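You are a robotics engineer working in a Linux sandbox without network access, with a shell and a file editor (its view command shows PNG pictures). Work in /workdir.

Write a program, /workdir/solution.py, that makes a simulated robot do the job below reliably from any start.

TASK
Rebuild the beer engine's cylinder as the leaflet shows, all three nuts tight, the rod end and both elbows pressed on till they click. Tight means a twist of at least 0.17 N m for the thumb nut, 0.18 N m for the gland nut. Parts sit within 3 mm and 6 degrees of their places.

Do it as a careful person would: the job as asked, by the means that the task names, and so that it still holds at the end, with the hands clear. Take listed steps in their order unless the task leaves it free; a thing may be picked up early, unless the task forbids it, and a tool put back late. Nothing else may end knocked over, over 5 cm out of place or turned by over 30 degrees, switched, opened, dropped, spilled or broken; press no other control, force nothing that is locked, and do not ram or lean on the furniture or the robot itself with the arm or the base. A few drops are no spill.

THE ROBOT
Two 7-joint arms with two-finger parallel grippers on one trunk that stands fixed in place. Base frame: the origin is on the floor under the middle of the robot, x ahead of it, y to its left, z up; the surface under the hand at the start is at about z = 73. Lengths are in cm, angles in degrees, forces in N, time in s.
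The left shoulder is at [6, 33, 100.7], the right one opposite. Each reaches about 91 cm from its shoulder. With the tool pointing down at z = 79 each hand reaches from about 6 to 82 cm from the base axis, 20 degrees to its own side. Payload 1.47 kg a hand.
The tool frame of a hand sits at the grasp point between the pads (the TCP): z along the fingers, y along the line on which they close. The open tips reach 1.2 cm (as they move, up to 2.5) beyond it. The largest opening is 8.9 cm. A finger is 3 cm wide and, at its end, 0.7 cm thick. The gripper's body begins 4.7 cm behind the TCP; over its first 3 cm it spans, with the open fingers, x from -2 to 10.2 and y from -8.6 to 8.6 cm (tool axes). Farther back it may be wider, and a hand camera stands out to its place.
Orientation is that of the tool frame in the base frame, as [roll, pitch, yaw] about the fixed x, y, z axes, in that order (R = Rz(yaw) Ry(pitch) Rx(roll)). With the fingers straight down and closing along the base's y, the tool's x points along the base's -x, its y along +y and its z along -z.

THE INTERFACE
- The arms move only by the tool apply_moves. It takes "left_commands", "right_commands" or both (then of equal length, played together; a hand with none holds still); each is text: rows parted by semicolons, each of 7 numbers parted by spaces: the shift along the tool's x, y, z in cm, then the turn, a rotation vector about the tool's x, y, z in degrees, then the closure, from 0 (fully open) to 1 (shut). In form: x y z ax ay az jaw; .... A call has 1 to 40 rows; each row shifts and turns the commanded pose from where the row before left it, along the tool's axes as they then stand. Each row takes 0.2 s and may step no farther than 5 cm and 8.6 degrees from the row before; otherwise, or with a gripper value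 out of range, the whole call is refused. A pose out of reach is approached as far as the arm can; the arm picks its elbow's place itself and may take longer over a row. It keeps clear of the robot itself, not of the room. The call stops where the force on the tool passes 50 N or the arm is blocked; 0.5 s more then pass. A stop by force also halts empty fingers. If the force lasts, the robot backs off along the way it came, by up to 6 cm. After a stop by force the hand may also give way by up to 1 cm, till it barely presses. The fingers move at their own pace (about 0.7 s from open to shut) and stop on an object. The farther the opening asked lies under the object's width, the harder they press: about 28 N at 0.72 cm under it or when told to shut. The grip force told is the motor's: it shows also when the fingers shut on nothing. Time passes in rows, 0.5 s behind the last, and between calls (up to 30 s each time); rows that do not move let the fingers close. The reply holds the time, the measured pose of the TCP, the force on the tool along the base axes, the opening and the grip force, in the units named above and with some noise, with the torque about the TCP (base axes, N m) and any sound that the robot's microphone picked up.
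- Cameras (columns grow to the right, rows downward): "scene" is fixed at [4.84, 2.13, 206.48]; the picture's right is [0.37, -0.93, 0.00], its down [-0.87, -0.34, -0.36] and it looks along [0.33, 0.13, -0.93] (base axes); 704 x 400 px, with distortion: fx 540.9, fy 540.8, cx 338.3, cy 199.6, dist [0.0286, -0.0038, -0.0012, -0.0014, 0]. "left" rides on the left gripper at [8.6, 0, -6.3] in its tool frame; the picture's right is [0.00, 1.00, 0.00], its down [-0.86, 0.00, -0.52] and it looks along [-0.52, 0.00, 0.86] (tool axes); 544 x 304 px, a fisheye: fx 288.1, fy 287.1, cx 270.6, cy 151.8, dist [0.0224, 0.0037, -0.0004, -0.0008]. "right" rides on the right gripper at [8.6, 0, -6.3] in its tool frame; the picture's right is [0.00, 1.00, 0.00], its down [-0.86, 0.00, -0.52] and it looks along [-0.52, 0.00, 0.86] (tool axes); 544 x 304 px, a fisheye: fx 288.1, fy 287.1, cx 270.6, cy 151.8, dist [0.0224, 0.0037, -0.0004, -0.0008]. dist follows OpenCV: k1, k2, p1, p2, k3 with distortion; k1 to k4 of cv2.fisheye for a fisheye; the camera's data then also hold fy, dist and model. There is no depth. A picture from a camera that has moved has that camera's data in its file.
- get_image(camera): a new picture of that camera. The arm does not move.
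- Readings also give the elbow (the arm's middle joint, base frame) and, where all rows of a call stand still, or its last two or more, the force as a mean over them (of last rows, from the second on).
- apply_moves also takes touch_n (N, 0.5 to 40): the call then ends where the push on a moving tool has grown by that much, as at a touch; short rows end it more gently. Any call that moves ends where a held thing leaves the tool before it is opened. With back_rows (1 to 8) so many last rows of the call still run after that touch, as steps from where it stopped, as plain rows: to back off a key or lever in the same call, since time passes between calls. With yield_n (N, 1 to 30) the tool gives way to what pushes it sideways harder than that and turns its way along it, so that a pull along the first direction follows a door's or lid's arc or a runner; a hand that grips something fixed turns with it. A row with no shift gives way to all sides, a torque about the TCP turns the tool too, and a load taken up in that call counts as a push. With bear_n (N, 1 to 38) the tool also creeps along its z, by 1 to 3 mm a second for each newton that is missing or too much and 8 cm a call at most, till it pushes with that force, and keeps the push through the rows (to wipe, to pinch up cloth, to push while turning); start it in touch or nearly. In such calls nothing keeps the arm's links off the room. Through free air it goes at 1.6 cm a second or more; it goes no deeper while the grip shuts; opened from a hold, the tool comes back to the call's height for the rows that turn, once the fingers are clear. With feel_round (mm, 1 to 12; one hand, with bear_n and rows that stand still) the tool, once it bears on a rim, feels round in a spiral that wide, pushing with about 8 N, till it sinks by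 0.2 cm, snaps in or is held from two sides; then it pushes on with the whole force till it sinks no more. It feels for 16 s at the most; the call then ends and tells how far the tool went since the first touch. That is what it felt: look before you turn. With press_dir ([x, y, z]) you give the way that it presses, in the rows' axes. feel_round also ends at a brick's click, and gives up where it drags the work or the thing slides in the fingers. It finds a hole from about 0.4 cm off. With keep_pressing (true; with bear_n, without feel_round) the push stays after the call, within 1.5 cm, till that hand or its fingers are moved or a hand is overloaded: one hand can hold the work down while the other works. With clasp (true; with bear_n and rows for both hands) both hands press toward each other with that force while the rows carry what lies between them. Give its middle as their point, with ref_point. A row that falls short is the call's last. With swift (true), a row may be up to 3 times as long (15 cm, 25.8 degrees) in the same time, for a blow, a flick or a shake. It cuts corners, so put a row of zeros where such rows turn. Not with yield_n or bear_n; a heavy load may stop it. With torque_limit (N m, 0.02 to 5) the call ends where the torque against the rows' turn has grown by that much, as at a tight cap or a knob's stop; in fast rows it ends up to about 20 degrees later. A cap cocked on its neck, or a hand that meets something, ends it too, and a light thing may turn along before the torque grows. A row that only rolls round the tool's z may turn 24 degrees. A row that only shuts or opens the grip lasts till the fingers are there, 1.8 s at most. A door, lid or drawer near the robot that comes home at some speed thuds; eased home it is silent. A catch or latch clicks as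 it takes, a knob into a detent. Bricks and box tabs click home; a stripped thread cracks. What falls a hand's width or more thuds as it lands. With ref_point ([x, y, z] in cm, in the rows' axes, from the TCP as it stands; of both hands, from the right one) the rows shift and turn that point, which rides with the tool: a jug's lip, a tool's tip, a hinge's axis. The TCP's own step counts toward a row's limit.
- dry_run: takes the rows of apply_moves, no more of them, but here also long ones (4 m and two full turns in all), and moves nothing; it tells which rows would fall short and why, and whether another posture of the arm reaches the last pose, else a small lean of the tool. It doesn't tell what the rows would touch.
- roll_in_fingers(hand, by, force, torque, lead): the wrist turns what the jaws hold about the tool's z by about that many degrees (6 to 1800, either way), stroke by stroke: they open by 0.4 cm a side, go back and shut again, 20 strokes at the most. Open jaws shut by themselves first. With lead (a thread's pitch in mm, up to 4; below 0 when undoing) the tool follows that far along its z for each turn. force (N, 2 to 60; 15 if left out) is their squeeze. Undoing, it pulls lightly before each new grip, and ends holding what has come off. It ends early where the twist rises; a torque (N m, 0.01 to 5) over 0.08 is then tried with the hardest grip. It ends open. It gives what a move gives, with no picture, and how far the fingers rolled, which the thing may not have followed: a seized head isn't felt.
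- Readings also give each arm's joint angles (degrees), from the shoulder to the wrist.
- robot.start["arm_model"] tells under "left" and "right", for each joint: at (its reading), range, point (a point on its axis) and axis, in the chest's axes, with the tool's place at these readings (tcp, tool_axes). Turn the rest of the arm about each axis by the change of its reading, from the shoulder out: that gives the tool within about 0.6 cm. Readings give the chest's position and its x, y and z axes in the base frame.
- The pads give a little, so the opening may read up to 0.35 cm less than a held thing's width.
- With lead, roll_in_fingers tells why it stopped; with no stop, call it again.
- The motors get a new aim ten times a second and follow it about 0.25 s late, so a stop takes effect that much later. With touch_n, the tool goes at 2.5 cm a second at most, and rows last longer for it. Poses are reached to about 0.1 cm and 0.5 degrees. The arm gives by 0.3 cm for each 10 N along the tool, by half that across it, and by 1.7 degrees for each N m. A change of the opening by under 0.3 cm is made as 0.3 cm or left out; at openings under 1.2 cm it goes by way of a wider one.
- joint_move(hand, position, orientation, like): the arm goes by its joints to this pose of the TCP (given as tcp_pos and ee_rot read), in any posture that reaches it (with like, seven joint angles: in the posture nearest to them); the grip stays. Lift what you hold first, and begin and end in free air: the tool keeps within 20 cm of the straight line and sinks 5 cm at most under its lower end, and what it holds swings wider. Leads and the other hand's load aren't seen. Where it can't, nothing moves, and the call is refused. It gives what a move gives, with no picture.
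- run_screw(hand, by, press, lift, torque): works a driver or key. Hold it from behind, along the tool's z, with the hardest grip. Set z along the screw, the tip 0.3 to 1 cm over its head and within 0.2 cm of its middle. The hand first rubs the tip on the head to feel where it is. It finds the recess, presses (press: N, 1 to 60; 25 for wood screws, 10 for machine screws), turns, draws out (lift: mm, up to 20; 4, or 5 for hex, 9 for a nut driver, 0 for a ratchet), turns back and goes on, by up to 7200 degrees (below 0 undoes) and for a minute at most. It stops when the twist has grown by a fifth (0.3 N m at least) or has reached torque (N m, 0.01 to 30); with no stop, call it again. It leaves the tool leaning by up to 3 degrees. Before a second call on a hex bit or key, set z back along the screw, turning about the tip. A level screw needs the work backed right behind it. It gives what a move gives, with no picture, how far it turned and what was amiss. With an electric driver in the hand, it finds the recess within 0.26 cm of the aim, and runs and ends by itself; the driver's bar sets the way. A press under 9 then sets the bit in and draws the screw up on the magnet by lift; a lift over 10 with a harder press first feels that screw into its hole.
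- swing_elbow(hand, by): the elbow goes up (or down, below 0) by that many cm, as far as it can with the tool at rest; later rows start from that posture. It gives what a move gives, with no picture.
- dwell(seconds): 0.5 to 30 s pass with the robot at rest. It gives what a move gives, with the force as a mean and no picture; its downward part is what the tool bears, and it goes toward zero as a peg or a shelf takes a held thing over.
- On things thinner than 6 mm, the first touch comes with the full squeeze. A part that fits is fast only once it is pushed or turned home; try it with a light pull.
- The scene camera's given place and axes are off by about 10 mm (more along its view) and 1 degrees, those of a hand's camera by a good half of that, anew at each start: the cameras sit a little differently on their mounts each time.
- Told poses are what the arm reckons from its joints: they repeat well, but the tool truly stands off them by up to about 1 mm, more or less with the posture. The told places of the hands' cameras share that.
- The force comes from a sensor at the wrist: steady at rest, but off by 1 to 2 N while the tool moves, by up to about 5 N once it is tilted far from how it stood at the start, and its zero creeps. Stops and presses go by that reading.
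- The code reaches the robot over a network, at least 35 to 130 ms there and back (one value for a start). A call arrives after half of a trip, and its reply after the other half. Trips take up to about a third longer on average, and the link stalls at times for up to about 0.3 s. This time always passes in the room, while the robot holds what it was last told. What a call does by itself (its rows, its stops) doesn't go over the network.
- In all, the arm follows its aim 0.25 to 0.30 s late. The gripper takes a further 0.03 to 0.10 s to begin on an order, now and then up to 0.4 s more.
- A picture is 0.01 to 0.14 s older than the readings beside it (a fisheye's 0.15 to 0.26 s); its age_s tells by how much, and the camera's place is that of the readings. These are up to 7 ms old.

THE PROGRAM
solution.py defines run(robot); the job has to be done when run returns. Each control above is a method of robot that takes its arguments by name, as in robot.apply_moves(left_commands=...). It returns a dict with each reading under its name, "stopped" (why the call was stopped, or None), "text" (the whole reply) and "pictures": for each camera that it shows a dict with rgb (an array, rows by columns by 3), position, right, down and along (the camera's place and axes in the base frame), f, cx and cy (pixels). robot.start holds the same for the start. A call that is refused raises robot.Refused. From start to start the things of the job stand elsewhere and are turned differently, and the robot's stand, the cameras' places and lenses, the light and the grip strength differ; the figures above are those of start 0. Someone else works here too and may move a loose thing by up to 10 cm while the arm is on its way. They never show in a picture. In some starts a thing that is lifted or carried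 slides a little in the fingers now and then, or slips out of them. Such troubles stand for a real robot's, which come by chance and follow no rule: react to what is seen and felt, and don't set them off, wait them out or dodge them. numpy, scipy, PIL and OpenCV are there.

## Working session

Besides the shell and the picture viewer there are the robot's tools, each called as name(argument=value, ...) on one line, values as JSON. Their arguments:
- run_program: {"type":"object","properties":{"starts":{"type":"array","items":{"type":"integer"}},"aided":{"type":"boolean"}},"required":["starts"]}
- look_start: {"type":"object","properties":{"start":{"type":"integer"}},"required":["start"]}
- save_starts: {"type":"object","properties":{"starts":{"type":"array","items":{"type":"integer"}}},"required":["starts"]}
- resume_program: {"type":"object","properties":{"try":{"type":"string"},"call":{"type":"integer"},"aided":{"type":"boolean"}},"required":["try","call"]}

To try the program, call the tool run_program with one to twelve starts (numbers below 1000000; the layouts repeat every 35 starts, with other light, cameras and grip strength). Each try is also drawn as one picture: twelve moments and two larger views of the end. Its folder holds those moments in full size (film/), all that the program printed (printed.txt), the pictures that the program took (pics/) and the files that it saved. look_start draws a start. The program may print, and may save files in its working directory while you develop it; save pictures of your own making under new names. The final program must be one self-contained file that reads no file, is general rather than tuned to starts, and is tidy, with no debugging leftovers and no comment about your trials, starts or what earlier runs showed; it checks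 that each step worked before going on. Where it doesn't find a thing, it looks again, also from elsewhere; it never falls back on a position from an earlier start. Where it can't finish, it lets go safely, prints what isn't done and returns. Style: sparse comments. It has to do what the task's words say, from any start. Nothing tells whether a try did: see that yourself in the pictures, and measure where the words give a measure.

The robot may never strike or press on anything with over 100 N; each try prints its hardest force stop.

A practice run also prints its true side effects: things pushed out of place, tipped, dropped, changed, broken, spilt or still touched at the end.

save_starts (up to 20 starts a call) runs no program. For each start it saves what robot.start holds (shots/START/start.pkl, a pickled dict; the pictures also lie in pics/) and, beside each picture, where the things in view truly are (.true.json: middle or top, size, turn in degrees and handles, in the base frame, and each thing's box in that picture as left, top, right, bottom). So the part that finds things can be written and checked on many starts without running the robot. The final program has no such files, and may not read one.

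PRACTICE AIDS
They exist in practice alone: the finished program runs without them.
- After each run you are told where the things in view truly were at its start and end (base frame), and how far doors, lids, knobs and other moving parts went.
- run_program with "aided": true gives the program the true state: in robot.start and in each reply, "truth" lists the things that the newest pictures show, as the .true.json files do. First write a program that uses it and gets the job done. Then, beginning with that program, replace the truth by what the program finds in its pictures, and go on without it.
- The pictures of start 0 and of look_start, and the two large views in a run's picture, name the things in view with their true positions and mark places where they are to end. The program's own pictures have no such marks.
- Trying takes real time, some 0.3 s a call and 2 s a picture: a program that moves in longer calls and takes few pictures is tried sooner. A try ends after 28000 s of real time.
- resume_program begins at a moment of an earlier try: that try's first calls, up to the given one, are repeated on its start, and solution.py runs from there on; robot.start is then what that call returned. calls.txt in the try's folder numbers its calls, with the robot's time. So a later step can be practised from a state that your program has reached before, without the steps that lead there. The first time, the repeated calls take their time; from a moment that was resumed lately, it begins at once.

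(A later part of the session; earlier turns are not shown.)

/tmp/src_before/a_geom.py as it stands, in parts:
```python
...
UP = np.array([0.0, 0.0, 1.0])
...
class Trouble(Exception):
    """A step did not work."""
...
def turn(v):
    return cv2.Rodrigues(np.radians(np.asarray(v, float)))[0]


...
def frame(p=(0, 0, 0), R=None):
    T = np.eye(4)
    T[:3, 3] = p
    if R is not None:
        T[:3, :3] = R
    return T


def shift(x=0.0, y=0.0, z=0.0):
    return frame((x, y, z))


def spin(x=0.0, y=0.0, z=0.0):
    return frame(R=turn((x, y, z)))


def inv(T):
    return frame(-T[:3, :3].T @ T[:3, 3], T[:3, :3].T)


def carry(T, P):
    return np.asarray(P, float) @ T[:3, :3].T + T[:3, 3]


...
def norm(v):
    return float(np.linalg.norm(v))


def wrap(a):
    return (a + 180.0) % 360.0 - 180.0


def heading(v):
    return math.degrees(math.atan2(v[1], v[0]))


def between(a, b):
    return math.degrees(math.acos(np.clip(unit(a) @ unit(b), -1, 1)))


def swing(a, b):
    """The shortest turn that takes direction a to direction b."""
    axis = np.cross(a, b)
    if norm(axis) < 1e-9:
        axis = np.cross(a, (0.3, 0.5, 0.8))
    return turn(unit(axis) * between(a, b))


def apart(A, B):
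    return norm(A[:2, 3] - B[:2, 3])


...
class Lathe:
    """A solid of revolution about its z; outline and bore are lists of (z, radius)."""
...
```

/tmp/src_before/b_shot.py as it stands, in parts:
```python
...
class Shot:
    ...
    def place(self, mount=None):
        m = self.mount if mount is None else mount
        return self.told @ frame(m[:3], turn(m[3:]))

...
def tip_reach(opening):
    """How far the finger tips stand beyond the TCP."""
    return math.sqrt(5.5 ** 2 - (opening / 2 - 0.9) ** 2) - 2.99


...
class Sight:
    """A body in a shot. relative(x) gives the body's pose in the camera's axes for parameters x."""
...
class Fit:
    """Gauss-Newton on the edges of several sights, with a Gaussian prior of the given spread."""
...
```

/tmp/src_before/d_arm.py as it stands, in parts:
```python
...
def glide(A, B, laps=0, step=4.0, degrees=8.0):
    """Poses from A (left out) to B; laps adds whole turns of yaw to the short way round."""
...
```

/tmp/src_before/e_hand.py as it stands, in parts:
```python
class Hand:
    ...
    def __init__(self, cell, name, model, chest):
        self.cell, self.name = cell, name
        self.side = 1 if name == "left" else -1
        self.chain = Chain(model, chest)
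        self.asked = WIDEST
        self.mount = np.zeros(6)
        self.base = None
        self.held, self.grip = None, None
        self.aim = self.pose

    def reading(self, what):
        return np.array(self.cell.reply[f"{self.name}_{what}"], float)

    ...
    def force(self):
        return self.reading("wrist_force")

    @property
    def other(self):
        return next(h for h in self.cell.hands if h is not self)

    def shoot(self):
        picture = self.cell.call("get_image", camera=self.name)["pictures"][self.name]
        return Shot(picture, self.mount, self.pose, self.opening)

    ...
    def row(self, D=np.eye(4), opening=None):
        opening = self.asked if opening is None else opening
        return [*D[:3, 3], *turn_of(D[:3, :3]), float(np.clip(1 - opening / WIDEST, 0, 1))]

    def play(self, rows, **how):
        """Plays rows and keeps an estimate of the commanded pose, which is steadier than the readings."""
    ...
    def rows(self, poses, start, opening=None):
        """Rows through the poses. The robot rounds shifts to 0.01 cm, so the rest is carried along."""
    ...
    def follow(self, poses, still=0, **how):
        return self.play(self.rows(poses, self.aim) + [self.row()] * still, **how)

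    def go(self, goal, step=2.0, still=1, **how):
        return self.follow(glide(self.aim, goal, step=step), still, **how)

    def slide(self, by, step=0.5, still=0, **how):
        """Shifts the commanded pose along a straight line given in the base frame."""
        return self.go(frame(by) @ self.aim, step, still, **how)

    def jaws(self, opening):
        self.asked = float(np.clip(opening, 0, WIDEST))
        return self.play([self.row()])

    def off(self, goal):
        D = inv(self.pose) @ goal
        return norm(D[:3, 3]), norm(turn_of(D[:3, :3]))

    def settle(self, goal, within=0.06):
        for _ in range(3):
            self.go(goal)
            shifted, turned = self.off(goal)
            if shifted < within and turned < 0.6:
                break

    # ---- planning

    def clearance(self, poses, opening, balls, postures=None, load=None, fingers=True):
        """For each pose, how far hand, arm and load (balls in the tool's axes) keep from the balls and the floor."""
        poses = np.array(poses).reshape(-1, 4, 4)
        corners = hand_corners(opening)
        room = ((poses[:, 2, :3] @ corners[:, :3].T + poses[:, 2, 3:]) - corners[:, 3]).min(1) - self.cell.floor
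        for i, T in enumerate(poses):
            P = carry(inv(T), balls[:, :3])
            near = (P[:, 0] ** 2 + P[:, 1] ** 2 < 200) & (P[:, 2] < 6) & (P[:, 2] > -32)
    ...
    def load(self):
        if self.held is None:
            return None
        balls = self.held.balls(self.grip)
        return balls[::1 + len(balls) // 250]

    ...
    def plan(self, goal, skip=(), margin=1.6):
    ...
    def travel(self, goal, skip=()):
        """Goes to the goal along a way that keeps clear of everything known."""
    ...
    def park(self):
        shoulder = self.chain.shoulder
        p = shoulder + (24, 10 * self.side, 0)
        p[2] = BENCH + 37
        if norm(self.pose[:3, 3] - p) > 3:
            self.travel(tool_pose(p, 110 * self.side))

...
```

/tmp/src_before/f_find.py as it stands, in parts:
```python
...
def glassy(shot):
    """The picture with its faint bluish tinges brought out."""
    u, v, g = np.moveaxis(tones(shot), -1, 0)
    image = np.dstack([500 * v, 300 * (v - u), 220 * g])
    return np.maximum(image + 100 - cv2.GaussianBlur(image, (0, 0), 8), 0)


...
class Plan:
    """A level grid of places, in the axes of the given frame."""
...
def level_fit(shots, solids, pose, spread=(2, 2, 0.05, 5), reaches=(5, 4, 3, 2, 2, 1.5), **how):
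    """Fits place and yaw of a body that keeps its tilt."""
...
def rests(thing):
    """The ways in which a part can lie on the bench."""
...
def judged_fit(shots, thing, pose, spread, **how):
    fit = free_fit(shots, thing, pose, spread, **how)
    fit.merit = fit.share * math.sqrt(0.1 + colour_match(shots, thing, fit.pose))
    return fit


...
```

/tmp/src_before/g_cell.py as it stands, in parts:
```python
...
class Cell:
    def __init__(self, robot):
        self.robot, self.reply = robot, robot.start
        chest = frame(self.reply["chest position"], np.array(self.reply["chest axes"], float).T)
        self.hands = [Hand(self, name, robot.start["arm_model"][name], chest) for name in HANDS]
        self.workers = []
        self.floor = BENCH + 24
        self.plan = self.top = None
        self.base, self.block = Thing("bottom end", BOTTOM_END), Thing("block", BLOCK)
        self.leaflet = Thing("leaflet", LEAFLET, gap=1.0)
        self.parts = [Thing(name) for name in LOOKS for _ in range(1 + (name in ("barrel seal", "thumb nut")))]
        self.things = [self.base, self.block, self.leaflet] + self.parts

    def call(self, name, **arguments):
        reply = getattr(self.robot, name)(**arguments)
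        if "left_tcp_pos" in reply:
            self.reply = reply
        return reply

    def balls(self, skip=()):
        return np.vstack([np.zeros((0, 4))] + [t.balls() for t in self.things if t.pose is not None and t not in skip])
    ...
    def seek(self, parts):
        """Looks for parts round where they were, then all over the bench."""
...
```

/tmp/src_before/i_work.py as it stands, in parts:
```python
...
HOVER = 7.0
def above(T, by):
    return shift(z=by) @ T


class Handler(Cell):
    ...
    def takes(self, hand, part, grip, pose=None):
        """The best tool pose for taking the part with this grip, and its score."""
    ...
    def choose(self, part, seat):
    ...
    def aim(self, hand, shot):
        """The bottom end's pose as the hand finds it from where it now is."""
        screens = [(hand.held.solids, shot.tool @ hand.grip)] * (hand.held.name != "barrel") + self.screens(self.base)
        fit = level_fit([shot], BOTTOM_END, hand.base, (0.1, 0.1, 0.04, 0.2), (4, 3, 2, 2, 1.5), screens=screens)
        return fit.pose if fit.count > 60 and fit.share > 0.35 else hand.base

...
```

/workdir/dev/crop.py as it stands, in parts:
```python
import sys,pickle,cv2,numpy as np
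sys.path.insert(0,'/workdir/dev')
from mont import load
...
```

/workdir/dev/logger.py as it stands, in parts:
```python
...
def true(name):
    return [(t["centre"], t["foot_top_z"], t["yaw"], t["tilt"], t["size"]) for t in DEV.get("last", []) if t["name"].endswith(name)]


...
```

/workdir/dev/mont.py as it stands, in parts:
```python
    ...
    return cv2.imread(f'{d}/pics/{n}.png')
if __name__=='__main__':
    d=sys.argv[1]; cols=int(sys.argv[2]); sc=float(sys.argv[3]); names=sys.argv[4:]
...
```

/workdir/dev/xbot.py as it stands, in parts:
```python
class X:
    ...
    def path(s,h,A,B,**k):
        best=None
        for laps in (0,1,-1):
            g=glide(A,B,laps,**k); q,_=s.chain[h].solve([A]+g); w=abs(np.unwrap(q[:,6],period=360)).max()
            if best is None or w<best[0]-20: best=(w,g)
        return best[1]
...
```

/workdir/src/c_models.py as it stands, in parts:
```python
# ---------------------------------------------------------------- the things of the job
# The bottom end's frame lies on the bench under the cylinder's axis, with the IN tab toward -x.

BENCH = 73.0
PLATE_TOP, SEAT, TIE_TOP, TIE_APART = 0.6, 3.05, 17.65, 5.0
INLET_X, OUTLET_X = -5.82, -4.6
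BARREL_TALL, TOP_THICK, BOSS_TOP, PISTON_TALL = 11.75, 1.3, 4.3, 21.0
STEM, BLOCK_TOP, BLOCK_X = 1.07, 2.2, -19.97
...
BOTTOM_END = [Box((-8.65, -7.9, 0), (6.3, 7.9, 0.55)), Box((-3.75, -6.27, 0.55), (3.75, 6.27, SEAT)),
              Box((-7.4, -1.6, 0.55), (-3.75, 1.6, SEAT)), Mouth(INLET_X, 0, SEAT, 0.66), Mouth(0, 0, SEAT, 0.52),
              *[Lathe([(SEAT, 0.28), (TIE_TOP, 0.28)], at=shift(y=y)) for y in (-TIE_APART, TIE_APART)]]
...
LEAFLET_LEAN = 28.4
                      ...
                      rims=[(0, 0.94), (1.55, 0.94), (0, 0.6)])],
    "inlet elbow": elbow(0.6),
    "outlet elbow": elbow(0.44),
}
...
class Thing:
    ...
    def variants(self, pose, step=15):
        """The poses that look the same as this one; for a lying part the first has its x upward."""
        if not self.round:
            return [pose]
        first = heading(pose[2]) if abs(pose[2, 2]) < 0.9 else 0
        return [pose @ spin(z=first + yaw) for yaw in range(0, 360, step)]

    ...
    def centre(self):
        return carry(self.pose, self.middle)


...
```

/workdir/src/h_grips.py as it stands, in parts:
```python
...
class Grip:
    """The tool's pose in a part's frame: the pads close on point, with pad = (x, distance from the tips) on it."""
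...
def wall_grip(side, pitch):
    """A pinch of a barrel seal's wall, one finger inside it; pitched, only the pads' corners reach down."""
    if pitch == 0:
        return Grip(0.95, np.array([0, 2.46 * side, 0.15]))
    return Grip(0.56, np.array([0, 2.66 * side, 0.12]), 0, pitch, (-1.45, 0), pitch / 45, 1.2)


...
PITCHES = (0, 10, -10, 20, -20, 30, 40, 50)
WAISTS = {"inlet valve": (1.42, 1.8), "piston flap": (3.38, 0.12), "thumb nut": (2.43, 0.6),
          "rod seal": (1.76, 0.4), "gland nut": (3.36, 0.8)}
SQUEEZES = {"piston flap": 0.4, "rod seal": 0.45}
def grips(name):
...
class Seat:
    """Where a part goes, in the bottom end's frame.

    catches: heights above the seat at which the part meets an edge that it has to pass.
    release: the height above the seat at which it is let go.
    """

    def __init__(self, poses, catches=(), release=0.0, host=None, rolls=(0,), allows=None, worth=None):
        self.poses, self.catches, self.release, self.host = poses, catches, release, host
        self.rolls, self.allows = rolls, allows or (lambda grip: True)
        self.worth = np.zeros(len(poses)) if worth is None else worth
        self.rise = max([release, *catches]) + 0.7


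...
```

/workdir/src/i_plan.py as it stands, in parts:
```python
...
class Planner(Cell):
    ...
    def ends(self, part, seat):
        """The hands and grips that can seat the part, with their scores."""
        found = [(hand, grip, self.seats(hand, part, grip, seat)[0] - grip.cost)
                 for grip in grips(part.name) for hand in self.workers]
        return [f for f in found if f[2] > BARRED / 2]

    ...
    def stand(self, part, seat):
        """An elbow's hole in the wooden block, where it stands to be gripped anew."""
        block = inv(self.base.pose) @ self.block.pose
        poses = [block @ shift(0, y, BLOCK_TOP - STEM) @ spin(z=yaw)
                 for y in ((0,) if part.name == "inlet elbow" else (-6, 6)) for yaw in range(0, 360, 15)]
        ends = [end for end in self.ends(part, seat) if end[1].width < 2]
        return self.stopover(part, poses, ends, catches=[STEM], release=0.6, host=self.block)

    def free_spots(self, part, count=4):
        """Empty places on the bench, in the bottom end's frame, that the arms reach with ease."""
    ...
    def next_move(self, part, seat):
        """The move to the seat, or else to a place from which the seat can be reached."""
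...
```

```bash
cd /workdir
cat > src/j_handle.py <<'EOF'


# ---------------------------------------------------------------- taking and seating parts

ROD_TIP = [Lathe([(17.5, 0.5), (20.82, 0.5), (PISTON_TALL, 0.33)], rims=[(20.82, 0.5)])]
HARDEST = 40.0


class Handler(Planner):
    def screens(self, part):
        return [(t.solids, t.pose) for t in self.things if t is not part and t.pose is not None and t.name != "barrel"
                and t is not self.leaflet and norm(t.centre - part.centre) < 16]

    def refit(self, part, shots):
        """Corrects a loose part's pose from near; False if it is not there."""
        pose = part.pose
        level = pose[2, 2] > 0.97 and abs(pose[2, 3] - BENCH) < 0.25
        if level:
            pose = frame((*pose[:2, 3], BENCH), swing(pose[:3, 2], UP) @ pose[:3, :3])
        spread = (0.4, 0.03, 0.2, 4) if level else (0.4, 0.08, 3, 6)
        if self.standing(part):
            spread = (0.1, 0.03, 1.5, 12)
        fit = judged_fit(shots, part, pose, spread, reaches=(9, 7, 5, 4, 3, 2, 2, 1.5), screens=self.screens(part))
        if fit.count < 15 or fit.merit < (0.15 if part.name == "barrel" else 0.3):
            return False
        part.pose = fit.pose
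        return True

    def standing(self, part):
        return part.name.endswith("elbow") and part.pose[2, 2] > 0.9

    def close_on(self, hand, part, grip, take):
        """Goes from the hovering pose to take and closes; False if the part is not between the fingers."""
        hand.go(take @ shift(z=-3.5))
        near = take @ shift(z=-0.6)
        reply = hand.follow(glide(hand.aim, near, step=0.4) + glide(near, take, step=0.15), still=1, touch_n=4)
        if not reply["stopped"] or hand.off(take)[0] < 0.25:
            hand.jaws(grip.width - SQUEEZES.get(part.name, 0.9))
            if max(-0.6, 0.2 - grip.width) < hand.opening - grip.width < 0.3 and hand.reading("grasp_force") > 1:
                hand.held, hand.grip, hand.clasp = part, inv(hand.pose) @ take @ inv(grip.pose), hand.opening
                hand.grip[1, 3] = inv(grip.pose)[1, 3]
                part.pose = None
                return True
            hand.jaws(grip.gap)
        hand.go(take @ shift(z=-HOVER))
        return False

    def grasp(self, part, move):
        """Looks at the part from near, closes on it and lifts it a little; False if that came to nothing."""
        hand, grip = move.hand, move.grip
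        hand.other.park()
        hand.jaws(grip.gap)
        hand.travel(move.take @ shift(z=-HOVER))
        before = part.pose
        if not self.refit(part, [hand.shoot()]):
            self.seek([part])
            return False
        take = min((T @ grip.pose for T in part.variants(part.pose, 1)), key=lambda T: abs(T - move.take)[:3, :3].sum())
        if norm(part.pose[:3, 3] - before[:3, 3]) > 0.8 or between(take[:3, 1], move.take[:3, 1]) > 10:
            return False
        if not self.close_on(hand, part, grip, take):
            return False
        hand.slide(3 * UP, still=1)
        hand.check_hold()
        return True

    def look_at_hold(self, hand, shot):
        """Corrects how the part sits in the fingers: it can slide and turn in the plane of the pads."""
        part, pads = hand.held, (tip_reach(hand.opening) - 0.7) * UP

        def held(x):
            return frame(pads + x[:3], turn((0, x[3], 0))) @ frame(-pads) @ hand.grip @ spin(z=x[4])

        view = inv(shot.place()) @ shot.tool
        sight = Sight(shot, part.solids, lambda x: view @ held(x), clear=part.name == "barrel")
        if part.name == "barrel":
            sight.image = glassy(shot)
        turning = 0 if part.round else 1
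        kept = Fit([sight], np.zeros(5), (0.03, 0.02, 0.03, 0.5, 2 * turning), (4, 3, 2, 2, 1.5))
        slid = Fit([sight], np.zeros(5), (0.3, 0.02, 0.3, 6, 4 * turning), (10, 8, 6, 4, 3, 2, 2, 1.5))
        hand.grip = held((slid if slid.share > kept.share + 0.12 else kept).x)

    def look_at_seat(self, hand, shot, host):
        """The bottom end's frame as this hand now finds it, shifted to suit the thing that takes the part."""
        held = [(hand.held.solids, shot.tool @ hand.grip)] if hand.held and hand.held.name != "barrel" else []
        base, reaches = hand.base, (4, 3, 2, 2, 1.5)
        fit = level_fit([shot], BOTTOM_END, base, (0.1, 0.1, 0.04, 0.2), reaches, screens=held + self.screens(self.base))
        if fit.count > 60 and fit.share > 0.35:
            base = fit.pose
        if host is not None:
            solids = ROD_TIP if host.name == "piston" else host.solids
            fit = level_fit([shot], solids, base @ inv(self.base.pose) @ host.pose, (0.1, 0.1, 0.02, 0.3 * (not host.round)),
                            reaches, screens=held + self.screens(host))
            if fit.count > 20 and fit.share > 0.35:
                base = fit.pose @ inv(host.pose) @ self.base.pose
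        return base

    def lower(self, hand, goal, seat):
        """Lowers the part, slowly where it can catch, until it touches; gives the height left."""
        z, poses = hand.aim[2, 3] - goal[2, 3], []
        while z > seat.release - 0.12:
            z -= 0.1 if any(-0.15 < z - edge < 0.65 for edge in (*seat.catches, seat.release)) else 0.4
            poses.append(above(goal, z))
        hand.follow(poses, still=2, touch_n=3)
        hand.check_hold()
        return hand.pose[2, 3] - goal[2, 3]

    def feel(self, hand, force=9):
        """Feels round for the hole on whose rim the part stands."""
        down = hand.pose[:3, :3].T @ -UP
        hand.play([hand.row()] * 2, bear_n=force, feel_round=3, press_dir=[round(float(v), 4) for v in down])
        hand.check_hold()

    def press(self, hand, home, limit=HARDEST, click=False):
        """Pushes straight down, giving way sideways, until the tool bears at the height home or it has clicked."""
        clicks = self.clicks
        for _ in range(50):
            push, left = hand.push, hand.pose[2, 3] - home
            if self.clicks > clicks or push[2] > limit or left < -0.35 or left < 0.1 and push[2] > 14 and not click:
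                break
            step = min(np.clip(left, 0.2, 0.5), 0.025 * (limit + 4 - push[2]))
            if hand.slide((0.008 * push[0], 0.008 * push[1], -step), still=2)["stopped"]:
                break
        left = hand.pose[2, 3] - home
        hand.relax()
        return self.clicks > clicks if click else left < 0.2

    def bring(self, move):
        """Carries the held part over its seat, aims it and lowers it past all catches; gives the tool's seated pose."""
        hand, seat = move.hand, move.seat
        for attempt in range(3):
            over = above(hand.base @ move.end @ inv(hand.grip), seat.rise + 1)
            if attempt:
                hand.slide((over[2, 3] - hand.aim[2, 3]) * UP, still=2)
            else:
                hand.travel(over)
            hand.check_hold()
            shot = hand.shoot()
            self.look_at_hold(hand, shot)
            goal = self.look_at_seat(hand, shot, seat.host) @ move.end @ inv(hand.grip)
            hand.settle(above(goal, seat.rise))
            hand.tare()
            if self.enter(hand, goal, seat):
                return goal
        raise Trouble(f"the {hand.held.name} does not go in")

    def enter(self, hand, goal, seat):
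        inside = max(min(seat.catches, default=9) - 0.25, min(seat.release + 0.2, 0.4))
        for _ in range(len(seat.catches) + 1):
            height = self.lower(hand, goal, seat)
            if height < inside:
                return True
            if seat.tight and height < min(seat.catches) + 0.2:
                self.press(hand, goal[2, 3] + inside - 0.3, 22)
            if hand.pose[2, 3] - goal[2, 3] > max(height - 0.2, inside):
                self.feel(hand, HARDEST - 4 if seat.tight else 9)
                hand.relax()
            if hand.pose[2, 3] - goal[2, 3] < inside:
                return True
            if hand.pose[2, 3] - goal[2, 3] > height - 0.15:
                return False
            goal[:2, 3] = hand.pose[:2, 3]
        return False

    def let_go(self, move):
        """Opens the fingers and backs off; the part is taken to be on its seat."""
        hand = move.hand
        hand.held.pose, hand.held = self.base.pose @ move.end, None
        hand.jaws(move.grip.slack)
        hand.slide(hand.pose[:3, 2] * -HOVER, 1, still=2)

    def deliver(self, part, seat):
        """Brings the part into its seat, by way of other places if need be; the hand still holds it."""
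        for _ in range(9):
            move = self.next_move(part, seat)
            if self.grasp(part, move):
                goal = self.bring(move)
                if move.seat is seat:
                    return move, goal
                self.let_go(move)
        raise Trouble(f"the {part.name} could not be taken")

    def seated(self, hand, part, within=0.25):
        """Looks whether the part sits as its pose says."""
        shot = hand.shoot()
        pose = self.look_at_seat(hand, shot, None) @ inv(self.base.pose) @ part.pose
        fit = judged_fit([shot], part, pose, (0.05, 0.4, 3, 6), reaches=(8, 6, 4, 3, 2, 2, 1.5), screens=self.screens(part))
        return fit

    def tamp(self, part, opening, top, click=False):
        """Presses a part home with the finger tips, which stand that far apart; top is the height of its upper face."""
        best = None
        pose = inv(self.base.pose) @ part.pose
        for hand in self.workers:
            for pitch in (0, 15, -15, 30, -34, 40, 50, 66):
                for yaw in (0,) if part.round else range(0, 360, 30):
                    grip = Grip(opening, top * UP, yaw, pitch, (-1.4 * np.sign(pitch), 0), abs(pitch) / 45, 0)
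                    score, tool = self.takes(hand, part, grip, [hand.base @ pose])
                    if score[0] - grip.cost > (BARRED / 2 if best is None else best[0]):
                        best = score[0] - grip.cost, hand, tool[0]
        if best is None:
            raise Trouble(f"no way to press the {part.name}")
        _, hand, tool = best
        hand.other.park()
        hand.jaws(opening)
        hand.travel(above(tool, 1.8) @ shift(z=-HOVER))
        tool = self.look_at_seat(hand, hand.shoot(), None) @ inv(hand.base) @ tool
        hand.go(above(tool, 1.8), 1)
        hand.tare()
        hand.go(tool, 0.15, still=2, touch_n=3)
        home = self.press(hand, tool[2, 3], click=click)
        hand.go(above(tool, 1.8))
        hand.go(above(tool, 1.8) @ shift(z=-HOVER), still=2)
        return hand, home
EOF
cat > src/k_nuts.py <<'EOF'


# ---------------------------------------------------------------- turning nuts

TIGHT = 0.28


class Winder:
    """Turns the nut that a hand holds clockwise, in strokes about the nut's upright axis."""

    def __init__(self, move, goal, lead):
        self.hand, self.grip, self.span, self.lead = move.hand, move.grip, max(move.seat.rolls), lead
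        self.axis = frame((goal @ self.hand.grip)[:3, 3])
        self.start = inv(self.axis) @ above(goal, self.hand.aim[2, 3] - goal[2, 3])
        self.roll = self.turned = 0.0

    def pose(self, roll, turned):
        return self.axis @ shift(z=-min(self.lead * turned / 360, 0.6)) @ spin(z=-roll) @ self.start

    def twist(self):
        arm = self.hand.pose[:3, 3] - self.axis[:3, 3]
        return self.hand.reading("moment")[2] - self.hand.idle_twist + np.cross(arm / 100, self.hand.push)[2]

    def go_back(self):
        hand, slack = self.hand, self.grip.width + 0.7
        rolls = np.linspace(self.roll, -self.span, 2 + int((self.roll + self.span) / 22))[1:]
        back = hand.rows([self.pose(roll, self.turned) for roll in rolls], hand.aim, slack)
        hand.play([hand.row(opening=slack)] + back + [hand.row(opening=slack), hand.row()], swift=True)
        hand.check_hold()
        self.roll = -self.span

    def advance(self, by, **how):
        steps = np.linspace(0, by, 2 + int(by / 7.8))[1:]
        reply = self.hand.follow([self.pose(self.roll + a, self.turned + a) for a in steps], **how)
        gone = by + wrap(heading(self.pose(self.roll + by, 0)[:3, 1]) - heading(self.hand.pose[:3, 1])) * bool(reply["stopped"])
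        self.roll, self.turned = self.roll + gone, self.turned + gone
        return reply

    def wind(self, most):
        """Turns until the nut is tight (True) or has gone that many degrees in all."""
        wary = 0
        while self.turned < most:
            if self.roll > self.span - 3:
                self.go_back()
            if wary:
                self.advance(3, still=2)
                wary -= 1
            elif self.advance(self.span - self.roll, still=1, torque_limit=0.15)["stopped"]:
                wary = 8
            twist = self.twist()
            if twist > TIGHT:
                self.hand.play([self.hand.row()] * 2)
                if self.twist() > TIGHT - 0.05:
                    return True
            wary = max(wary, 5 * (twist > 0.13))
        return False

    def caught(self):
        """Whether the thread holds against a light pull."""
        hand = self.hand
        before = hand.push[2]
        hand.slide(0.25 * UP, still=2)
        holds = hand.push[2] < before - 3
        hand.slide(-0.25 * UP, still=1)
        return holds
EOF
cat > src/l_job.py <<'EOF'


# ---------------------------------------------------------------- the job

FLOOR, BARREL_FOOT, UPPER_SEAL, TOP_FOOT = 3.2, 3.27, 14.4, 15.12
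BARREL_TOP, TOP_FACE, BOSS, ROD_TOP = 15.05, 16.45, 19.5, 24.2


def seat_at(z, edges=(), x=0.0, y=0.0, **how):
    """A seat for a part's foot at height z; edges are the heights of its foot at which it can catch."""
    return Seat([shift(x, y, z)], [edge - z for edge in edges], **how)


class Job(Handler):
    def loose(self, name):
        """The part of that name that lies handiest."""
        parts = [p for p in self.parts if p.name == name and p.loose]
        return min(parts, key=lambda p: (p.centre[2] < BENCH + 1.2, norm(p.centre - self.base.centre)))

    def fitted(self, name):
        return next(p for p in self.parts if p.name == name and not p.loose)

    def put(self, part, seat):
        move, goal = self.deliver(part, seat)
        if seat.tight:
            self.press(move.hand, goal[2, 3])
        self.let_go(move)
        self.seated(move.hand, part)

    def lower_seal(self, part):
        move, _ = self.deliver(part, seat_at(FLOOR, release=0.25))
        self.let_go(move)
        hand, _ = self.tamp(part, 5.05, 0.7)
        self.seated(hand, part)

    def valve(self, part):
        self.put(part, seat_at(1.8, [FLOOR], tight=True))

    def barrel(self, part):
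        self.put(part, seat_at(BARREL_FOOT, [FLOOR + 0.7], tight=True))

    def piston(self, part):
        self.put(part, seat_at(FLOOR, [BARREL_TOP]))

    def flap(self, part):
        self.put(part, seat_at(6.0, [ROD_TOP], release=13.0, host=self.fitted("piston")))

    def upper_seal(self, part):
        move, _ = self.deliver(part, seat_at(UPPER_SEAL, [BARREL_TOP + 0.15], rise=ROD_TOP + 0.5 - UPPER_SEAL))
        self.let_go(move)
        hand, _ = self.tamp(part, 5.05, 0.7)
        self.seated(hand, part)

    def top_end(self, part):
        move, goal = self.deliver(part, seat_at(TOP_FOOT, [ROD_TOP, TIE_TOP]))
        self.lower(move.hand, goal, move.seat)
        self.press(move.hand, goal[2, 3], 25)
        self.let_go(move)
        self.seated(move.hand, part)

    def nut_seat(self, y, z):
        return seat_at(z, [TIE_TOP], y=y, rolls=(0, -42, -21, 21, 42), allows=lambda grip: abs(grip.pitch) <= 30)

    def start_thread(self, move, goal, lead):
        for _ in range(3):
            winder = Winder(move, goal, lead)
            move.hand.slide(-0.08 * UP)
            winder.wind(400)
            if winder.caught():
                return winder
            move.hand.follow(glide(move.hand.aim, winder.pose(0, winder.turned)))
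            self.press(move.hand, move.hand.pose[2, 3] - 0.5, 8)
        raise Trouble(f"the {move.hand.held.name} does not catch its thread")

    def thumb_nut(self, part, y, most):
        move, goal = self.deliver(part, self.nut_seat(y, 17.05))
        tight = self.start_thread(move, goal, 0.1).wind(most)
        move.end = shift(z=-0.55) @ move.end
        self.let_go(move)
        self.seated(move.hand, part)
        return tight

    def first_nut(self, part):
        self.thumb_nut(part, TIE_APART, 1800)

    def second_nut(self, part):
        self.thumb_nut(part, -TIE_APART, 3400)

    def tighten(self, part):
        """Takes a thumb nut on its rod again and turns it tight; gives how far it still went."""
        pose = inv(self.base.pose) @ part.pose
        move = self.choose(part, self.nut_seat(pose[1, 3], pose[2, 3]))
        if move is None:
            raise Trouble("no grip for a thumb nut")
        hand = move.hand
        hand.other.park()
        hand.jaws(move.grip.gap)
        hand.travel(hand.base @ move.end @ move.grip.pose @ shift(z=-HOVER))
        take = self.look_at_seat(hand, hand.shoot(), None) @ move.end @ move.grip.pose
        hand.tare()
        if not self.close_on(hand, part, move.grip, take):
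            raise Trouble("a thumb nut is not on its rod")
        winder = Winder(move, take, 0.03)
        tight = winder.wind(2600)
        self.let_go(move)
        if not tight:
            raise Trouble("a thumb nut does not come tight")
        return winder.turned

    def tighten_both(self):
        nuts = sorted((p for p in self.parts if p.name == "thumb nut"), key=lambda p: -carry(inv(self.base.pose), p.centre)[1])
        for k in range(6):
            if self.tighten(nuts[k % 2]) < 30:
                return
        raise Trouble("the thumb nuts keep turning")

    def rod_seal(self, part):
        move, goal = self.deliver(part, seat_at(BOSS - 0.4, [ROD_TOP], host=self.fitted("piston"), tight=True))
        move.hand.jaws(move.grip.width - 0.9)
        self.press(move.hand, goal[2, 3], 30)
        self.let_go(move)
        self.seated(move.hand, part)

    def gland_nut(self, part):
        seat = seat_at(18.9, [ROD_TOP - 1.5], host=self.fitted("piston"), rolls=(0, -70, -35, 35, 70), rise=5.9)
        move, goal = self.deliver(part, seat)
        self.press(move.hand, goal[2, 3], 25)
        tight = self.start_thread(move, goal, 0.15).wind(3000)
        move.end = shift(z=-0.5) @ move.end
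        self.let_go(move)
        self.seated(move.hand, part)

    def click_on(self, part, seat, top):
        clicks = self.clicks
        move, goal = self.deliver(part, seat)
        if self.clicks == clicks:
            self.press(move.hand, goal[2, 3], click=True)
        self.let_go(move)
        hand = move.hand
        if self.clicks == clicks:
            hand, _ = self.tamp(part, 0, top, click=True)
        self.seated(hand, part)

    def outlet_elbow(self, part):
        self.click_on(part, seat_at(TOP_FACE - STEM, [TOP_FACE], x=OUTLET_X, host=self.fitted("top end"), tight=True), 3.29)

    def inlet_elbow(self, part):
        self.click_on(part, seat_at(SEAT - STEM, [SEAT], x=INLET_X, tight=True), 3.29)

    def rod_end(self, part):
        self.click_on(part, seat_at(ROD_TOP - 1.2, [ROD_TOP], host=self.fitted("piston"), tight=True), 3.6)

    def steps(self):
        return [("barrel seal", self.lower_seal), ("inlet valve", self.valve), ("barrel", self.barrel),
                ("piston", self.piston), ("piston flap", self.flap), ("barrel seal", self.upper_seal),
                ("top end", self.top_end), ("thumb nut", self.first_nut), ("thumb nut", self.second_nut),
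                (None, self.tighten_both), ("rod seal", self.rod_seal), ("gland nut", self.gland_nut),
                ("inlet elbow", self.inlet_elbow), ("outlet elbow", self.outlet_elbow), ("rod end", self.rod_end)]

    def do(self, name, step):
        if name is None:
            return step()
        part = self.loose(name)
        step(part)
        part.loose = False
EOF
python3 - <<'EOF'
p='/workdir/src/h_grips.py'
s=open(p).read()
s=s.replace('''    release: the height above the seat at which it is let go.
    """

    def __init__(self, poses, catches=(), release=0.0, host=None, rolls=(0,), allows=None, worth=None):
        self.poses, self.catches, self.release, self.host = poses, catches, release, host
''','''    release, rise: the heights above the seat at which it is let go and from which it is lowered.
    host: the thing that takes it, if not the bottom end. tight: whether it has to be pushed in.
    """

    def __init__(self, poses, catches=(), release=0.0, rise=None, host=None, tight=False, rolls=(0,), allows=None,
                 worth=None):
        self.poses, self.catches, self.release, self.host, self.tight = poses, catches, release, host, tight
''').replace("self.rise = max([release, *catches]) + 0.7","self.rise = rise or max([release, *catches]) + 0.7")
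open(p,'w').write(s)
p='/workdir/src/e_hand.py'
s=open(p).read()
s=s.replace('''        self.held, self.grip = None, None
''','''        self.held, self.grip, self.clasp = None, None, 0.0
        self.idle_force, self.idle_twist = np.zeros(3), 0.0
''')
s=s.replace('''        return self.reading("wrist_force")
''','''        return self.reading("mean force" if f"{self.name}_mean force" in self.cell.reply else "wrist_force")

    @property
    def push(self):
        return self.force - self.idle_force
''')
s=s.replace('''    # ---- planning
''','''    def tare(self):
        self.play([self.row()] * 3)
        self.idle_force, self.idle_twist = self.force, self.reading("moment")[2]

    def relax(self):
        """Takes back the strain of a push."""
        for _ in range(8):
            if norm(self.push) < 3:
                break
            self.slide(self.push * (0.012, 0.012, 0.022), 1.0, still=2)

    def check_hold(self):
        if self.held and (self.opening < self.clasp - 0.3 or self.reading("grasp_force") < 1):
            raise Trouble(f"the {self.held.name} has left the fingers")

    # ---- planning
''')
open(p,'w').write(s)
p='/workdir/src/g_cell.py'
s=open(p).read()
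s=s.replace('''        self.workers = []
''','''        self.workers, self.clicks = [], 0
''').replace('''            self.reply = reply
        return reply''','''            self.reply = reply
        self.clicks += "click" in reply["text"].partition("heard:")[2].partition("\\n")[0]
        return reply''')
open(p,'w').write(s)
EOF
cat > dev/off.py <<'EOF'
"""offline planning over all layouts: python3 dev/off.py lo hi"""
import sys; sys.path.insert(0,'/workdir/dev')
from dv import *
FIX=pickle.load(open('/workdir/dev/keep/fix.pkl','rb'))
class R: pass
def layout(k):
    r=R(); r.start=pickle.load(open(f'/workdir/shots/{k}/start.pkl','rb'))
    c=Job(r); B=FIX[k].copy(); B[2,3]=73; c.base.pose=B; c.block.pose=B@shift(BLOCK_X)
    c.workers=[h for h in c.hands if apart(frame(h.chain.shoulder),B)<80]
    for h in c.hands: h.base=B
    T={}
    for cam in ('scene','left','right'):
        for t in json.load(open(f'/workdir/shots/{k}/pics/000_{cam}.true.json'))['things']: T[t['name'],tuple(t['centre'])]=t
    for t in T.values():
        n=t['name'].replace('cylinder ','')
        if n=='leaflet': c.leaflet.pose=frame((*t['centre'][:2],73))@spin(z=t['yaw']+90)@shift(-7.1)@spin(y=LEAFLET_LEAN); continue
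        ps=[p for p in c.parts if p.name==n and p.pose is None]
        if not ps: continue
        p=ps[0]
        if n.endswith('elbow') or n=='rod end':
            T0=rests(p)[0 if k%2 else -24]; p.pose=frame((*t['centre'][:2],73))@spin(z=t['yaw']+(k*77)%360)@T0
        else:
            Rz=spin(z=t['yaw']+90); m=carry(Rz,p.middle); p.pose=frame((t['centre'][0]-m[0],t['centre'][1]-m[1],t['foot_top_z'][0]))@Rz
    c.plan=Plan(B,(-36,34),(-42,58),0.2); L=carry(inv(B),c.plan.P); c.top=((L[...,0]>-25.5)&(L[...,1]>-31)).astype(np.uint8); c.floor=73
    return c
class Done(Exception): pass
def dry(c,k):
    out=[]
    def deliver(part,seat):
        for _ in range(4):
            t=time.time()
            try: m=c.next_move(part,seat)
            except Trouble as e: out.append('FAIL!'); part.pose=c.base.pose@seat.poses[0]; raise Done
            out.append(f"{m.hand.name[0]}{m.grip.pitch}"+(f"({m.score:.1f})" if m.score<2.5 else '')+('' if m.seat is seat else '>')+(f'[{time.time()-t:.0f}s]' if time.time()-t>8 else ''))
            part.pose=c.base.pose@m.end
            if m.seat is seat: raise Done
    c.deliver=deliver
    for name,step in c.steps():
        if name is None: continue
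        ps=[p for p in c.parts if p.name==name and p.loose and p.pose is not None]
        out.append('|'+name.split()[0][:3])
        if not ps:
            p=[p for p in c.parts if p.name==name and p.loose][0]; p.pose=c.base.pose@shift(-12,-12)@rests(p)[0]; ps=[p]; out.append('?')
        try: step(ps[0])
        except Done: pass
        if name=='thumb nut': ps[0].pose=shift(z=-.55)@ps[0].pose
        if name=='gland nut': ps[0].pose=shift(z=-.5)@ps[0].pose
        ps[0].loose=False
    print(k,' '.join(out).replace(' |','|'),flush=True)
if __name__=='__main__':
    for k in eval(sys.argv[1]): dry(layout(k),k)
EOF
(OMP_NUM_THREADS=1 OPENBLAS_NUM_THREADS=1 timeout 550 python3 dev/off.py "range(0,35,2)" > /tmp/o1.txt 2>&1 &  OMP_NUM_THREADS=1 OPENBLAS_NUM_THREADS=1 timeout 550 python3 dev/off.py "range(1,35,2)" > /tmp/o2.txt 2>&1; wait); cat /tmp/o1.txt /tmp/o2.txt | sort -n
```

```text
0 |bar r0.0|inl l0|bar l0|pis l0|pis l0|bar r50(2.1)|top l15|thu l0|thu l0|rod l0|gla l0|inl l62> r-34(1.8)|out l55> l0|rod r-88
1 |bar l0.0|inl l0|bar l0|pis l0|pis l0|bar l50(1.9)|top l30|thu l0|thu r30|rod l0|gla l0|inl r62> r-34(1.7)|out r55> l0|rod l-55
2 |bar r0.0|inl r0|bar r0|pis r0|pis r10|bar r50(2.1)|top r0|thu r0|thu r0|rod r0|gla r0|inl FAIL!|out FAIL!|rod r75
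3 |bar l0.0|inl l40(2.3)|bar l0|pis r0|pis l0|bar r50(2.1)|top r0|thu r0|thu l0|rod l0|gla r0|inl r-48> l-34(1.7)|out l55> l0|rod r65
4 |bar l0.0|inl r0|bar l0|pis l10|pis l0|bar r50(2.1)|top r0|thu r0|thu r0|rod l0|gla l10|inl r55> r-38(1.8)|out FAIL!|rod r65
5 |bar r0.0|inl l0|bar l10|pis l20|pis r10|bar l50(2.1)|top r15|thu l10|thu r0|rod l-10|gla l10|inl r55> l-34(1.7)|out l55> r0|rod r55
6 |bar l0.0|inl l0|bar l0|pis l10|pis l10|bar r50(2.1)|top l15(2.0)|thu l0|thu l0|rod l10(2.1)|gla l0|inl FAIL!|out FAIL!|rod r75
7 |bar l0.0|inl l0|bar l0|pis l0|pis l0|bar l50(2.1)|top l15|thu l0|thu l10|rod l0|gla l0|inl FAIL!|out r62> l0|rod r75
8 |bar l0.0|inl l0|bar l0|pis l0|pis l0|bar r50(2.1)|top l15|thu l0|thu l0|rod l0|gla l0|inl FAIL!|out r55> l0|rod l65
9 |bar l0.0|inl l0|bar l10|pis l10|pis r30|bar r50(2.1)|top l0|thu l0|thu l0|rod l0|gla l20|inl l62> r-34(1.7)|out FAIL!|rod r65
10 |bar l0.0|inl l0|bar l0|pis l0|pis r0|bar r50(2.1)|top r0|thu l0|thu r0|rod l10|gla l0|inl l55> l-34(1.8)|out l55> l0|rod l65
11 |bar l0.0|inl l0|bar l0|pis l10|pis l0|bar r50(2.2)|top r15|thu l0|thu l10|rod l10|gla l0|inl l55> r-34(1.7)|out r55> l0|rod l-55
12 |bar r0.0|inl r0|bar r0|pis r20|pis r10|bar r50(2.1)|top r0|thu r0|thu r0|rod r30|gla r0|inl r-48> r-34(1.8)|out r55> r0|rod r55
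13 |bar l0.0|inl l0|bar l0|pis l0|pis l0|bar l50(2.0)|top r30|thu l0|thu l0|rod l10|gla l0|inl l55> r-34(1.7)|out r70> l0|rod l65
14 |bar l0.0|inl l0|bar l10|pis l10|pis r10|bar l50(2.1)|top r15|thu l0|thu r0|rod l0|gla l0|inl r55> r-34(1.7)|out FAIL!|rod r65
15 |bar l0.0|inl r0|bar l0|pis l0|pis r10|bar r50(2.1)|top r30|thu l0|thu l0|rod l10|gla l0|inl l70> r-34(1.8)|out FAIL!|rod FAIL!
16 |bar r0.0|inl l0|bar l0|pis l10|pis l0|bar l50(2.1)|top r30|thu l0|thu l10|rod l0|gla l0|inl l70> r-34(1.8)|out l55> l0|rod r65
17 |bar l0.0|inl l0|bar l0|pis l0|pis r10|bar l50(2.1)|top r15|thu l0|thu l0|rod l0|gla l0|inl r70> r-34(1.7)|out FAIL!|rod l65
18 |bar l0.0|inl r0|bar l0|pis l0|pis l0|bar r50(2.1)|top r0|thu r0|thu l0|rod r0|gla l0|inl r55> r-34(1.8)|out FAIL!|rod l-55
19 |bar l0.0|inl l0|bar l0|pis l10|pis r20|bar r50(2.1)|top l0|thu l0|thu r0|rod l0|gla r0|inl l70> r-34(1.8)|out l55> r0|rod r65
20 |bar l0.0|inl r0|bar r0|pis l0|pis l0|bar l50(2.0)|top r0|thu r0|thu l10|rod r10|gla l0|inl r-32> l-34(1.8)|out l55> l0|rod l-55
21 |bar l0.0|inl l0|bar l0|pis l10|pis l0|bar r50(2.1)|top r0|thu r10|thu r0|rod l0|gla l0|inl FAIL!|out r70> r0|rod FAIL!
22 |bar r0.0|inl l0|bar l0|pis l0|pis r0|bar r50(2.1)|top l0|thu l0|thu r0|rod l0|gla l0|inl l55> r-34(1.7)|out FAIL!|rod r65
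23 |bar l0.0|inl l0|bar l-10|pis l0|pis l0|bar l50(1.8)|top l0|thu l0|thu r10|rod l0|gla l0|inl l55> r-34(1.7)|out l55> r0|rod FAIL!
24 |bar l0.0|inl r0|bar l0|pis l0|pis l0|bar r50(2.1)|top r15|thu l30|thu r0|rod l0|gla l0|inl l55> r-34(1.8)|out r55> l0|rod FAIL!
25 |bar l0.0|inl r0|bar r0|pis l0|pis r0|bar r50(2.1)|top r0|thu l0|thu r0|rod r0|gla l0|inl FAIL!|out l55> r0|rod r65
26 |bar r0.0|inl l0|bar l10|pis r20|pis l10|bar r50(2.1)|top r15|thu l30|thu r0|rod r20(2.2)|gla r10|inl FAIL!|out l55> l0|rod r88
27 |bar l0.0|inl r0|bar l0|pis l0|pis l0|bar r50(2.1)|top l0|thu l30|thu r0|rod l0|gla r10|inl r55> r-34(1.7)|out l55> r0|rod FAIL!
28 |bar l0.0|inl r0|bar l0|pis l10|pis l0|bar r50(2.1)|top l15|thu l0|thu l0|rod l0|gla l0|inl l55> r-34(1.8)|out FAIL!|rod l65
29 |bar r0.0|inl l0|bar l0|pis l10|pis l0|bar r50(2.1)|top r0|thu l0|thu r0|rod l10|gla r20|inl r55> r-34(1.8)|out l62> r0|rod FAIL!
30 |bar l0.0|inl l0|bar l0|pis l0|pis l0|bar r50(2.2)|top l0|thu l0|thu l0|rod l0|gla l0|inl r55> r-34(1.7)|out r62> l0|rod FAIL!
31 |bar l0.0|inl r0|bar r0|pis l20|pis r10|bar r50(2.1)|top r15|thu l0|thu r0|rod l10|gla l10|inl r62> l-34(1.8)|out FAIL!|rod FAIL!
32 |bar l0.0|inl l-20> l0|bar l0|pis l0|pis l0|bar l50(1.9)|top l0|thu l0|thu l0|rod l0|gla l0|inl FAIL!|out l62> l0(2.2)|rod l65
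33 |bar l0.0|inl r0|bar l0|pis l0|pis l0|bar r50(2.1)|top r0|thu r0|thu l0|rod r0|gla l0|inl l55> l-34(1.8)|out r78> r0|rod r65
34 |bar l0.0|inl l0|bar l0|pis l0|pis r10|bar r50(2.0)|top l0|thu l10|thu r0|rod l0|gla l0|inl l55> r-34(1.8)|out FAIL!|rod l65
```

```bash
cd /workdir; cat > /tmp/d1.py <<'EOF'
import sys; sys.path.insert(0,'/workdir/dev')
from off import *
for k,name in ((15,'rod end'),(23,'rod end'),(30,'rod end'),(2,'inlet elbow'),(4,'outlet elbow'),(7,'inlet elbow'),(9,'outlet elbow')):
    c=layout(k)
    def spy(part,seat,old=c.next_move):
        if part.name==name:
            print(k,name,'at',carry(inv(c.base.pose),part.centre),[round(apart(frame(h.chain.shoulder),part.pose)) for h in c.hands],'spots',[s[:2,3].round() for s in c.free_spots(part)])
            if 'elbow' in name: seat2=c.stand(part,seat); print(' stand',seat2 and seat2.worth.max())
            else: seat2=seat
            if seat2: print(' ends',[(h.name[0],g.pitch) for h,g,s in c.ends(part,seat2)])
            print(' takes',[(h.name[0],g.pitch) for h in c.workers for g in grips(name) if c.takes(h,part,g,[part.pose])[0][0]>-9])
        return old(part,seat)
    c.next_move=spy
    import io,contextlib
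    dry(c,k)
EOF
python3 /tmp/d1.py 2>&1 | grep -v '|'
```

```text
15 rod end at [-11.313  -1.963   0.874] [47, 61] spots [array([-10., -20.]), array([  2., -20.]), array([-12.,  18.]), array([ 0., 20.])]
 ends [('l', 0), ('l', 10), ('r', 10), ('l', -10), ('r', -10), ('l', 20), ('r', 20), ('l', -20), ('r', -20), ('l', 30), ('r', 30), ('l', 40), ('r', 40), ('l', 50), ('r', 50), ('l', 35), ('r', 35), ('l', -35), ('r', -35), ('l', 45), ('r', 45), ('l', -45), ('r', -45), ('l', 55), ('r', 55), ('l', -55), ('r', -55), ('l', 65), ('r', 65), ('l', -65), ('r', -65), ('l', 75), ('r', 75), ('l', -75), ('r', -75), ('l', 88), ('r', 88), ('l', -88), ('r', -88)]
 takes []
23 rod end at [11.067  0.817  0.874] [63, 77] spots [array([ -8., -20.]), array([-20., -20.]), array([  4., -20.]), array([-2., 20.])]
 ends [('l', 0), ('l', 10), ('r', 10), ('l', -10), ('r', -10), ('l', 20), ('r', 20), ('l', -20), ('r', -20), ('l', 30), ('r', 30), ('l', 40), ('r', 40), ('l', 50), ('r', 50), ('l', 35), ('r', 35), ('l', -35), ('r', -35), ('l', 45), ('r', 45), ('l', -45), ('r', -45), ('l', 55), ('r', 55), ('l', -55), ('r', -55), ('l', 65), ('r', 65), ('l', -65), ('r', -65), ('l', 75), ('r', 75), ('l', -75), ('r', -75), ('l', 88), ('r', 88), ('l', -88), ('r', -88)]
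 takes []
30 rod end at [-19.967 -10.403   0.874] [47, 51] spots [array([-12., -20.]), array([  0., -20.]), array([-12.,  18.]), array([ 0., 20.])]
 ends [('l', 0), ('l', 10), ('l', -10), ('l', 20), ('r', 20), ('l', -20), ('r', -20), ('l', 30), ('r', 30), ('l', 40), ('r', 40), ('l', 50), ('r', 50), ('l', 35), ('r', 35), ('l', -35), ('r', -35), ('l', 45), ('r', 45), ('l', -45), ('r', -45), ('l', 55), ('r', 55), ('l', -55), ('r', -55), ('l', 65), ('r', 65), ('l', -65), ('r', -65), ('l', 75), ('r', 75), ('l', -75), ('r', -75), ('l', 88), ('r', 88), ('l', -88), ('r', -88)]
 takes []
2 inlet elbow at [-17.185 -10.739   0.7  ] [76, 31] spots [array([  0., -20.]), array([-14.,  20.]), array([-2., 20.]), array([-12., -18.])]
 stand 1.831783341750739
 ends [('r', 55), ('r', 62), ('r', 70), ('r', 78), ('r', -25), ('r', -32), ('r', -40), ('r', -48), ('r', 55), ('r', 62), ('r', 70), ('r', 78), ('r', -25), ('r', -32), ('r', -40), ('r', -48), ('r', 0), ('r', 10), ('r', -10), ('r', 20), ('r', -20), ('r', 30), ('r', -30), ('r', -34), ('r', -38), ('r', 40), ('r', 50), ('r', 60), ('r', 66), ('r', 72), ('r', 0), ('r', 10), ('r', -10), ('r', 20), ('r', -20), ('r', 30), ('r', -30), ('r', -34), ('r', -38), ('r', 40), ('r', 50), ('r', 60), ('r', 66), ('r', 72)]
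 takes []
4 outlet elbow at [-6.932  6.432  0.7  ] [56, 61] spots [array([-12.,  20.]), array([-6., 32.]), array([-18., -22.]), array([ 0., 20.])]
 stand 2.6470186707218453
 ends [('l', 55), ('r', 55), ('l', 62), ('r', 62), ('l', 70), ('r', 70), ('l', 78), ('r', 78), ('l', -25), ('r', -25), ('l', -32), ('r', -32), ('l', -40), ('r', -40), ('l', -48), ('r', -48), ('l', 55), ('r', 55), ('l', 62), ('r', 62), ('l', 70), ('r', 70), ('l', 78), ('r', 78), ('l', -25), ('r', -25), ('l', -32), ('r', -32), ('l', -40), ('r', -40), ('l', -48), ('r', -48), ('l', 0), ('r', 0), ('l', 10), ('r', 10), ('l', -10), ('r', -10), ('l', 20), ('r', 20), ('l', -20), ('r', -20), ('l', 30), ('r', 30), ('l', -30), ('r', -30), ('l', -34), ('r', -34), ('l', -38), ('r', -38), ('l', 40), ('r', 40), ('l', 50), ('r', 50), ('l', 60), ('r', 60), ('l', 66), ('r', 66), ('l', 72), ('r', 72), ('l', 0), ('r', 0), ('l', 10), ('r', 10), ('l', -10), ('r', -10), ('l', 20), ('r', 20), ('l', -20), ('r', -20), ('l', 30), ('r', 30), ('l', -30), ('r', -30), ('l', -34), ('r', -34), ('l', -38), ('r', -38), ('l', 40), ('r', 40), ('l', 50), ('r', 50), ('l', 60), ('r', 60), ('l', 66), ('r', 66), ('l', 72), ('r', 72)]
 takes []
7 inlet elbow at [10.778 10.977  0.7  ] [66, 87] spots [array([  2., -20.]), array([-18., -14.]), array([-12.,  20.]), array([ 0., 20.])]
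 stand 1.7604892987390426
 ends [('l', 55), ('r', 55), ('l', 62), ('r', 62), ('l', 70), ('r', 70), ('l', 78), ('r', 78), ('l', -25), ('r', -25), ('l', -32), ('r', -32), ('l', -40), ('r', -40), ('l', -48), ('r', -48), ('l', 55), ('r', 55), ('l', 62), ('r', 62), ('l', 70), ('r', 70), ('l', 78), ('r', 78), ('l', -25), ('r', -25), ('l', -32), ('r', -32), ('l', -40), ('r', -40), ('l', -48), ('r', -48), ('l', 0), ('r', 0), ('l', 10), ('r', 10), ('l', -10), ('r', -10), ('l', 20), ('r', 20), ('l', -20), ('r', -20), ('l', 30), ('r', 30), ('l', -30), ('r', -30), ('l', -34), ('r', -34), ('l', -38), ('r', -38), ('l', 40), ('r', 40), ('l', 50), ('r', 50), ('l', 60), ('r', 60), ('l', 66), ('r', 66), ('l', 72), ('r', 72), ('l', 0), ('r', 0), ('l', 10), ('r', 10), ('l', -10), ('r', -10), ('l', 20), ('r', 20), ('l', -20), ('r', -20), ('l', 30), ('r', 30), ('l', -30), ('r', -30), ('l', -34), ('r', -34), ('l', -38), ('r', -38), ('l', 40), ('r', 40), ('l', 50), ('r', 50), ('l', 60), ('r', 60), ('l', 66), ('r', 66), ('l', 72), ('r', 72)]
 takes []
9 outlet elbow at [11.249  4.985  0.7  ] [71, 87] spots [array([ -6., -20.]), array([-12.,  20.]), array([  6., -20.]), array([-10.,  32.])]
 stand 2.655403458580582
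 ends [('l', 55), ('r', 55), ('l', 62), ('r', 62), ('l', 70), ('r', 70), ('l', 78), ('r', 78), ('l', -25), ('r', -25), ('l', -32), ('r', -32), ('l', -40), ('r', -40), ('l', -48), ('r', -48), ('l', 55), ('r', 55), ('l', 62), ('r', 62), ('l', 70), ('r', 70), ('l', 78), ('r', 78), ('l', -25), ('r', -25), ('l', -32), ('r', -32), ('l', -40), ('r', -40), ('l', -48), ('r', -48), ('l', 0), ('r', 0), ('l', 10), ('r', 10), ('l', -10), ('r', -10), ('l', 20), ('r', 20), ('l', -20), ('r', -20), ('l', 30), ('r', 30), ('l', -30), ('r', -30), ('l', -34), ('r', -34), ('l', -38), ('r', -38), ('l', 40), ('r', 40), ('l', 50), ('r', 50), ('l', 60), ('r', 60), ('l', 66), ('r', 66), ('l', 72), ('r', 72), ('l', 0), ('r', 0), ('l', 10), ('r', 10), ('l', -10), ('r', -10), ('l', 20), ('r', 20), ('l', -20), ('r', -20), ('l', 30), ('r', 30), ('l', -30), ('r', -30), ('l', -34), ('r', -34), ('l', -38), ('r', -38), ('l', 40), ('r', 40), ('l', 50), ('r', 50), ('l', 60), ('r', 60), ('l', 66), ('r', 66), ('l', 72), ('r', 72)]
 takes []
```

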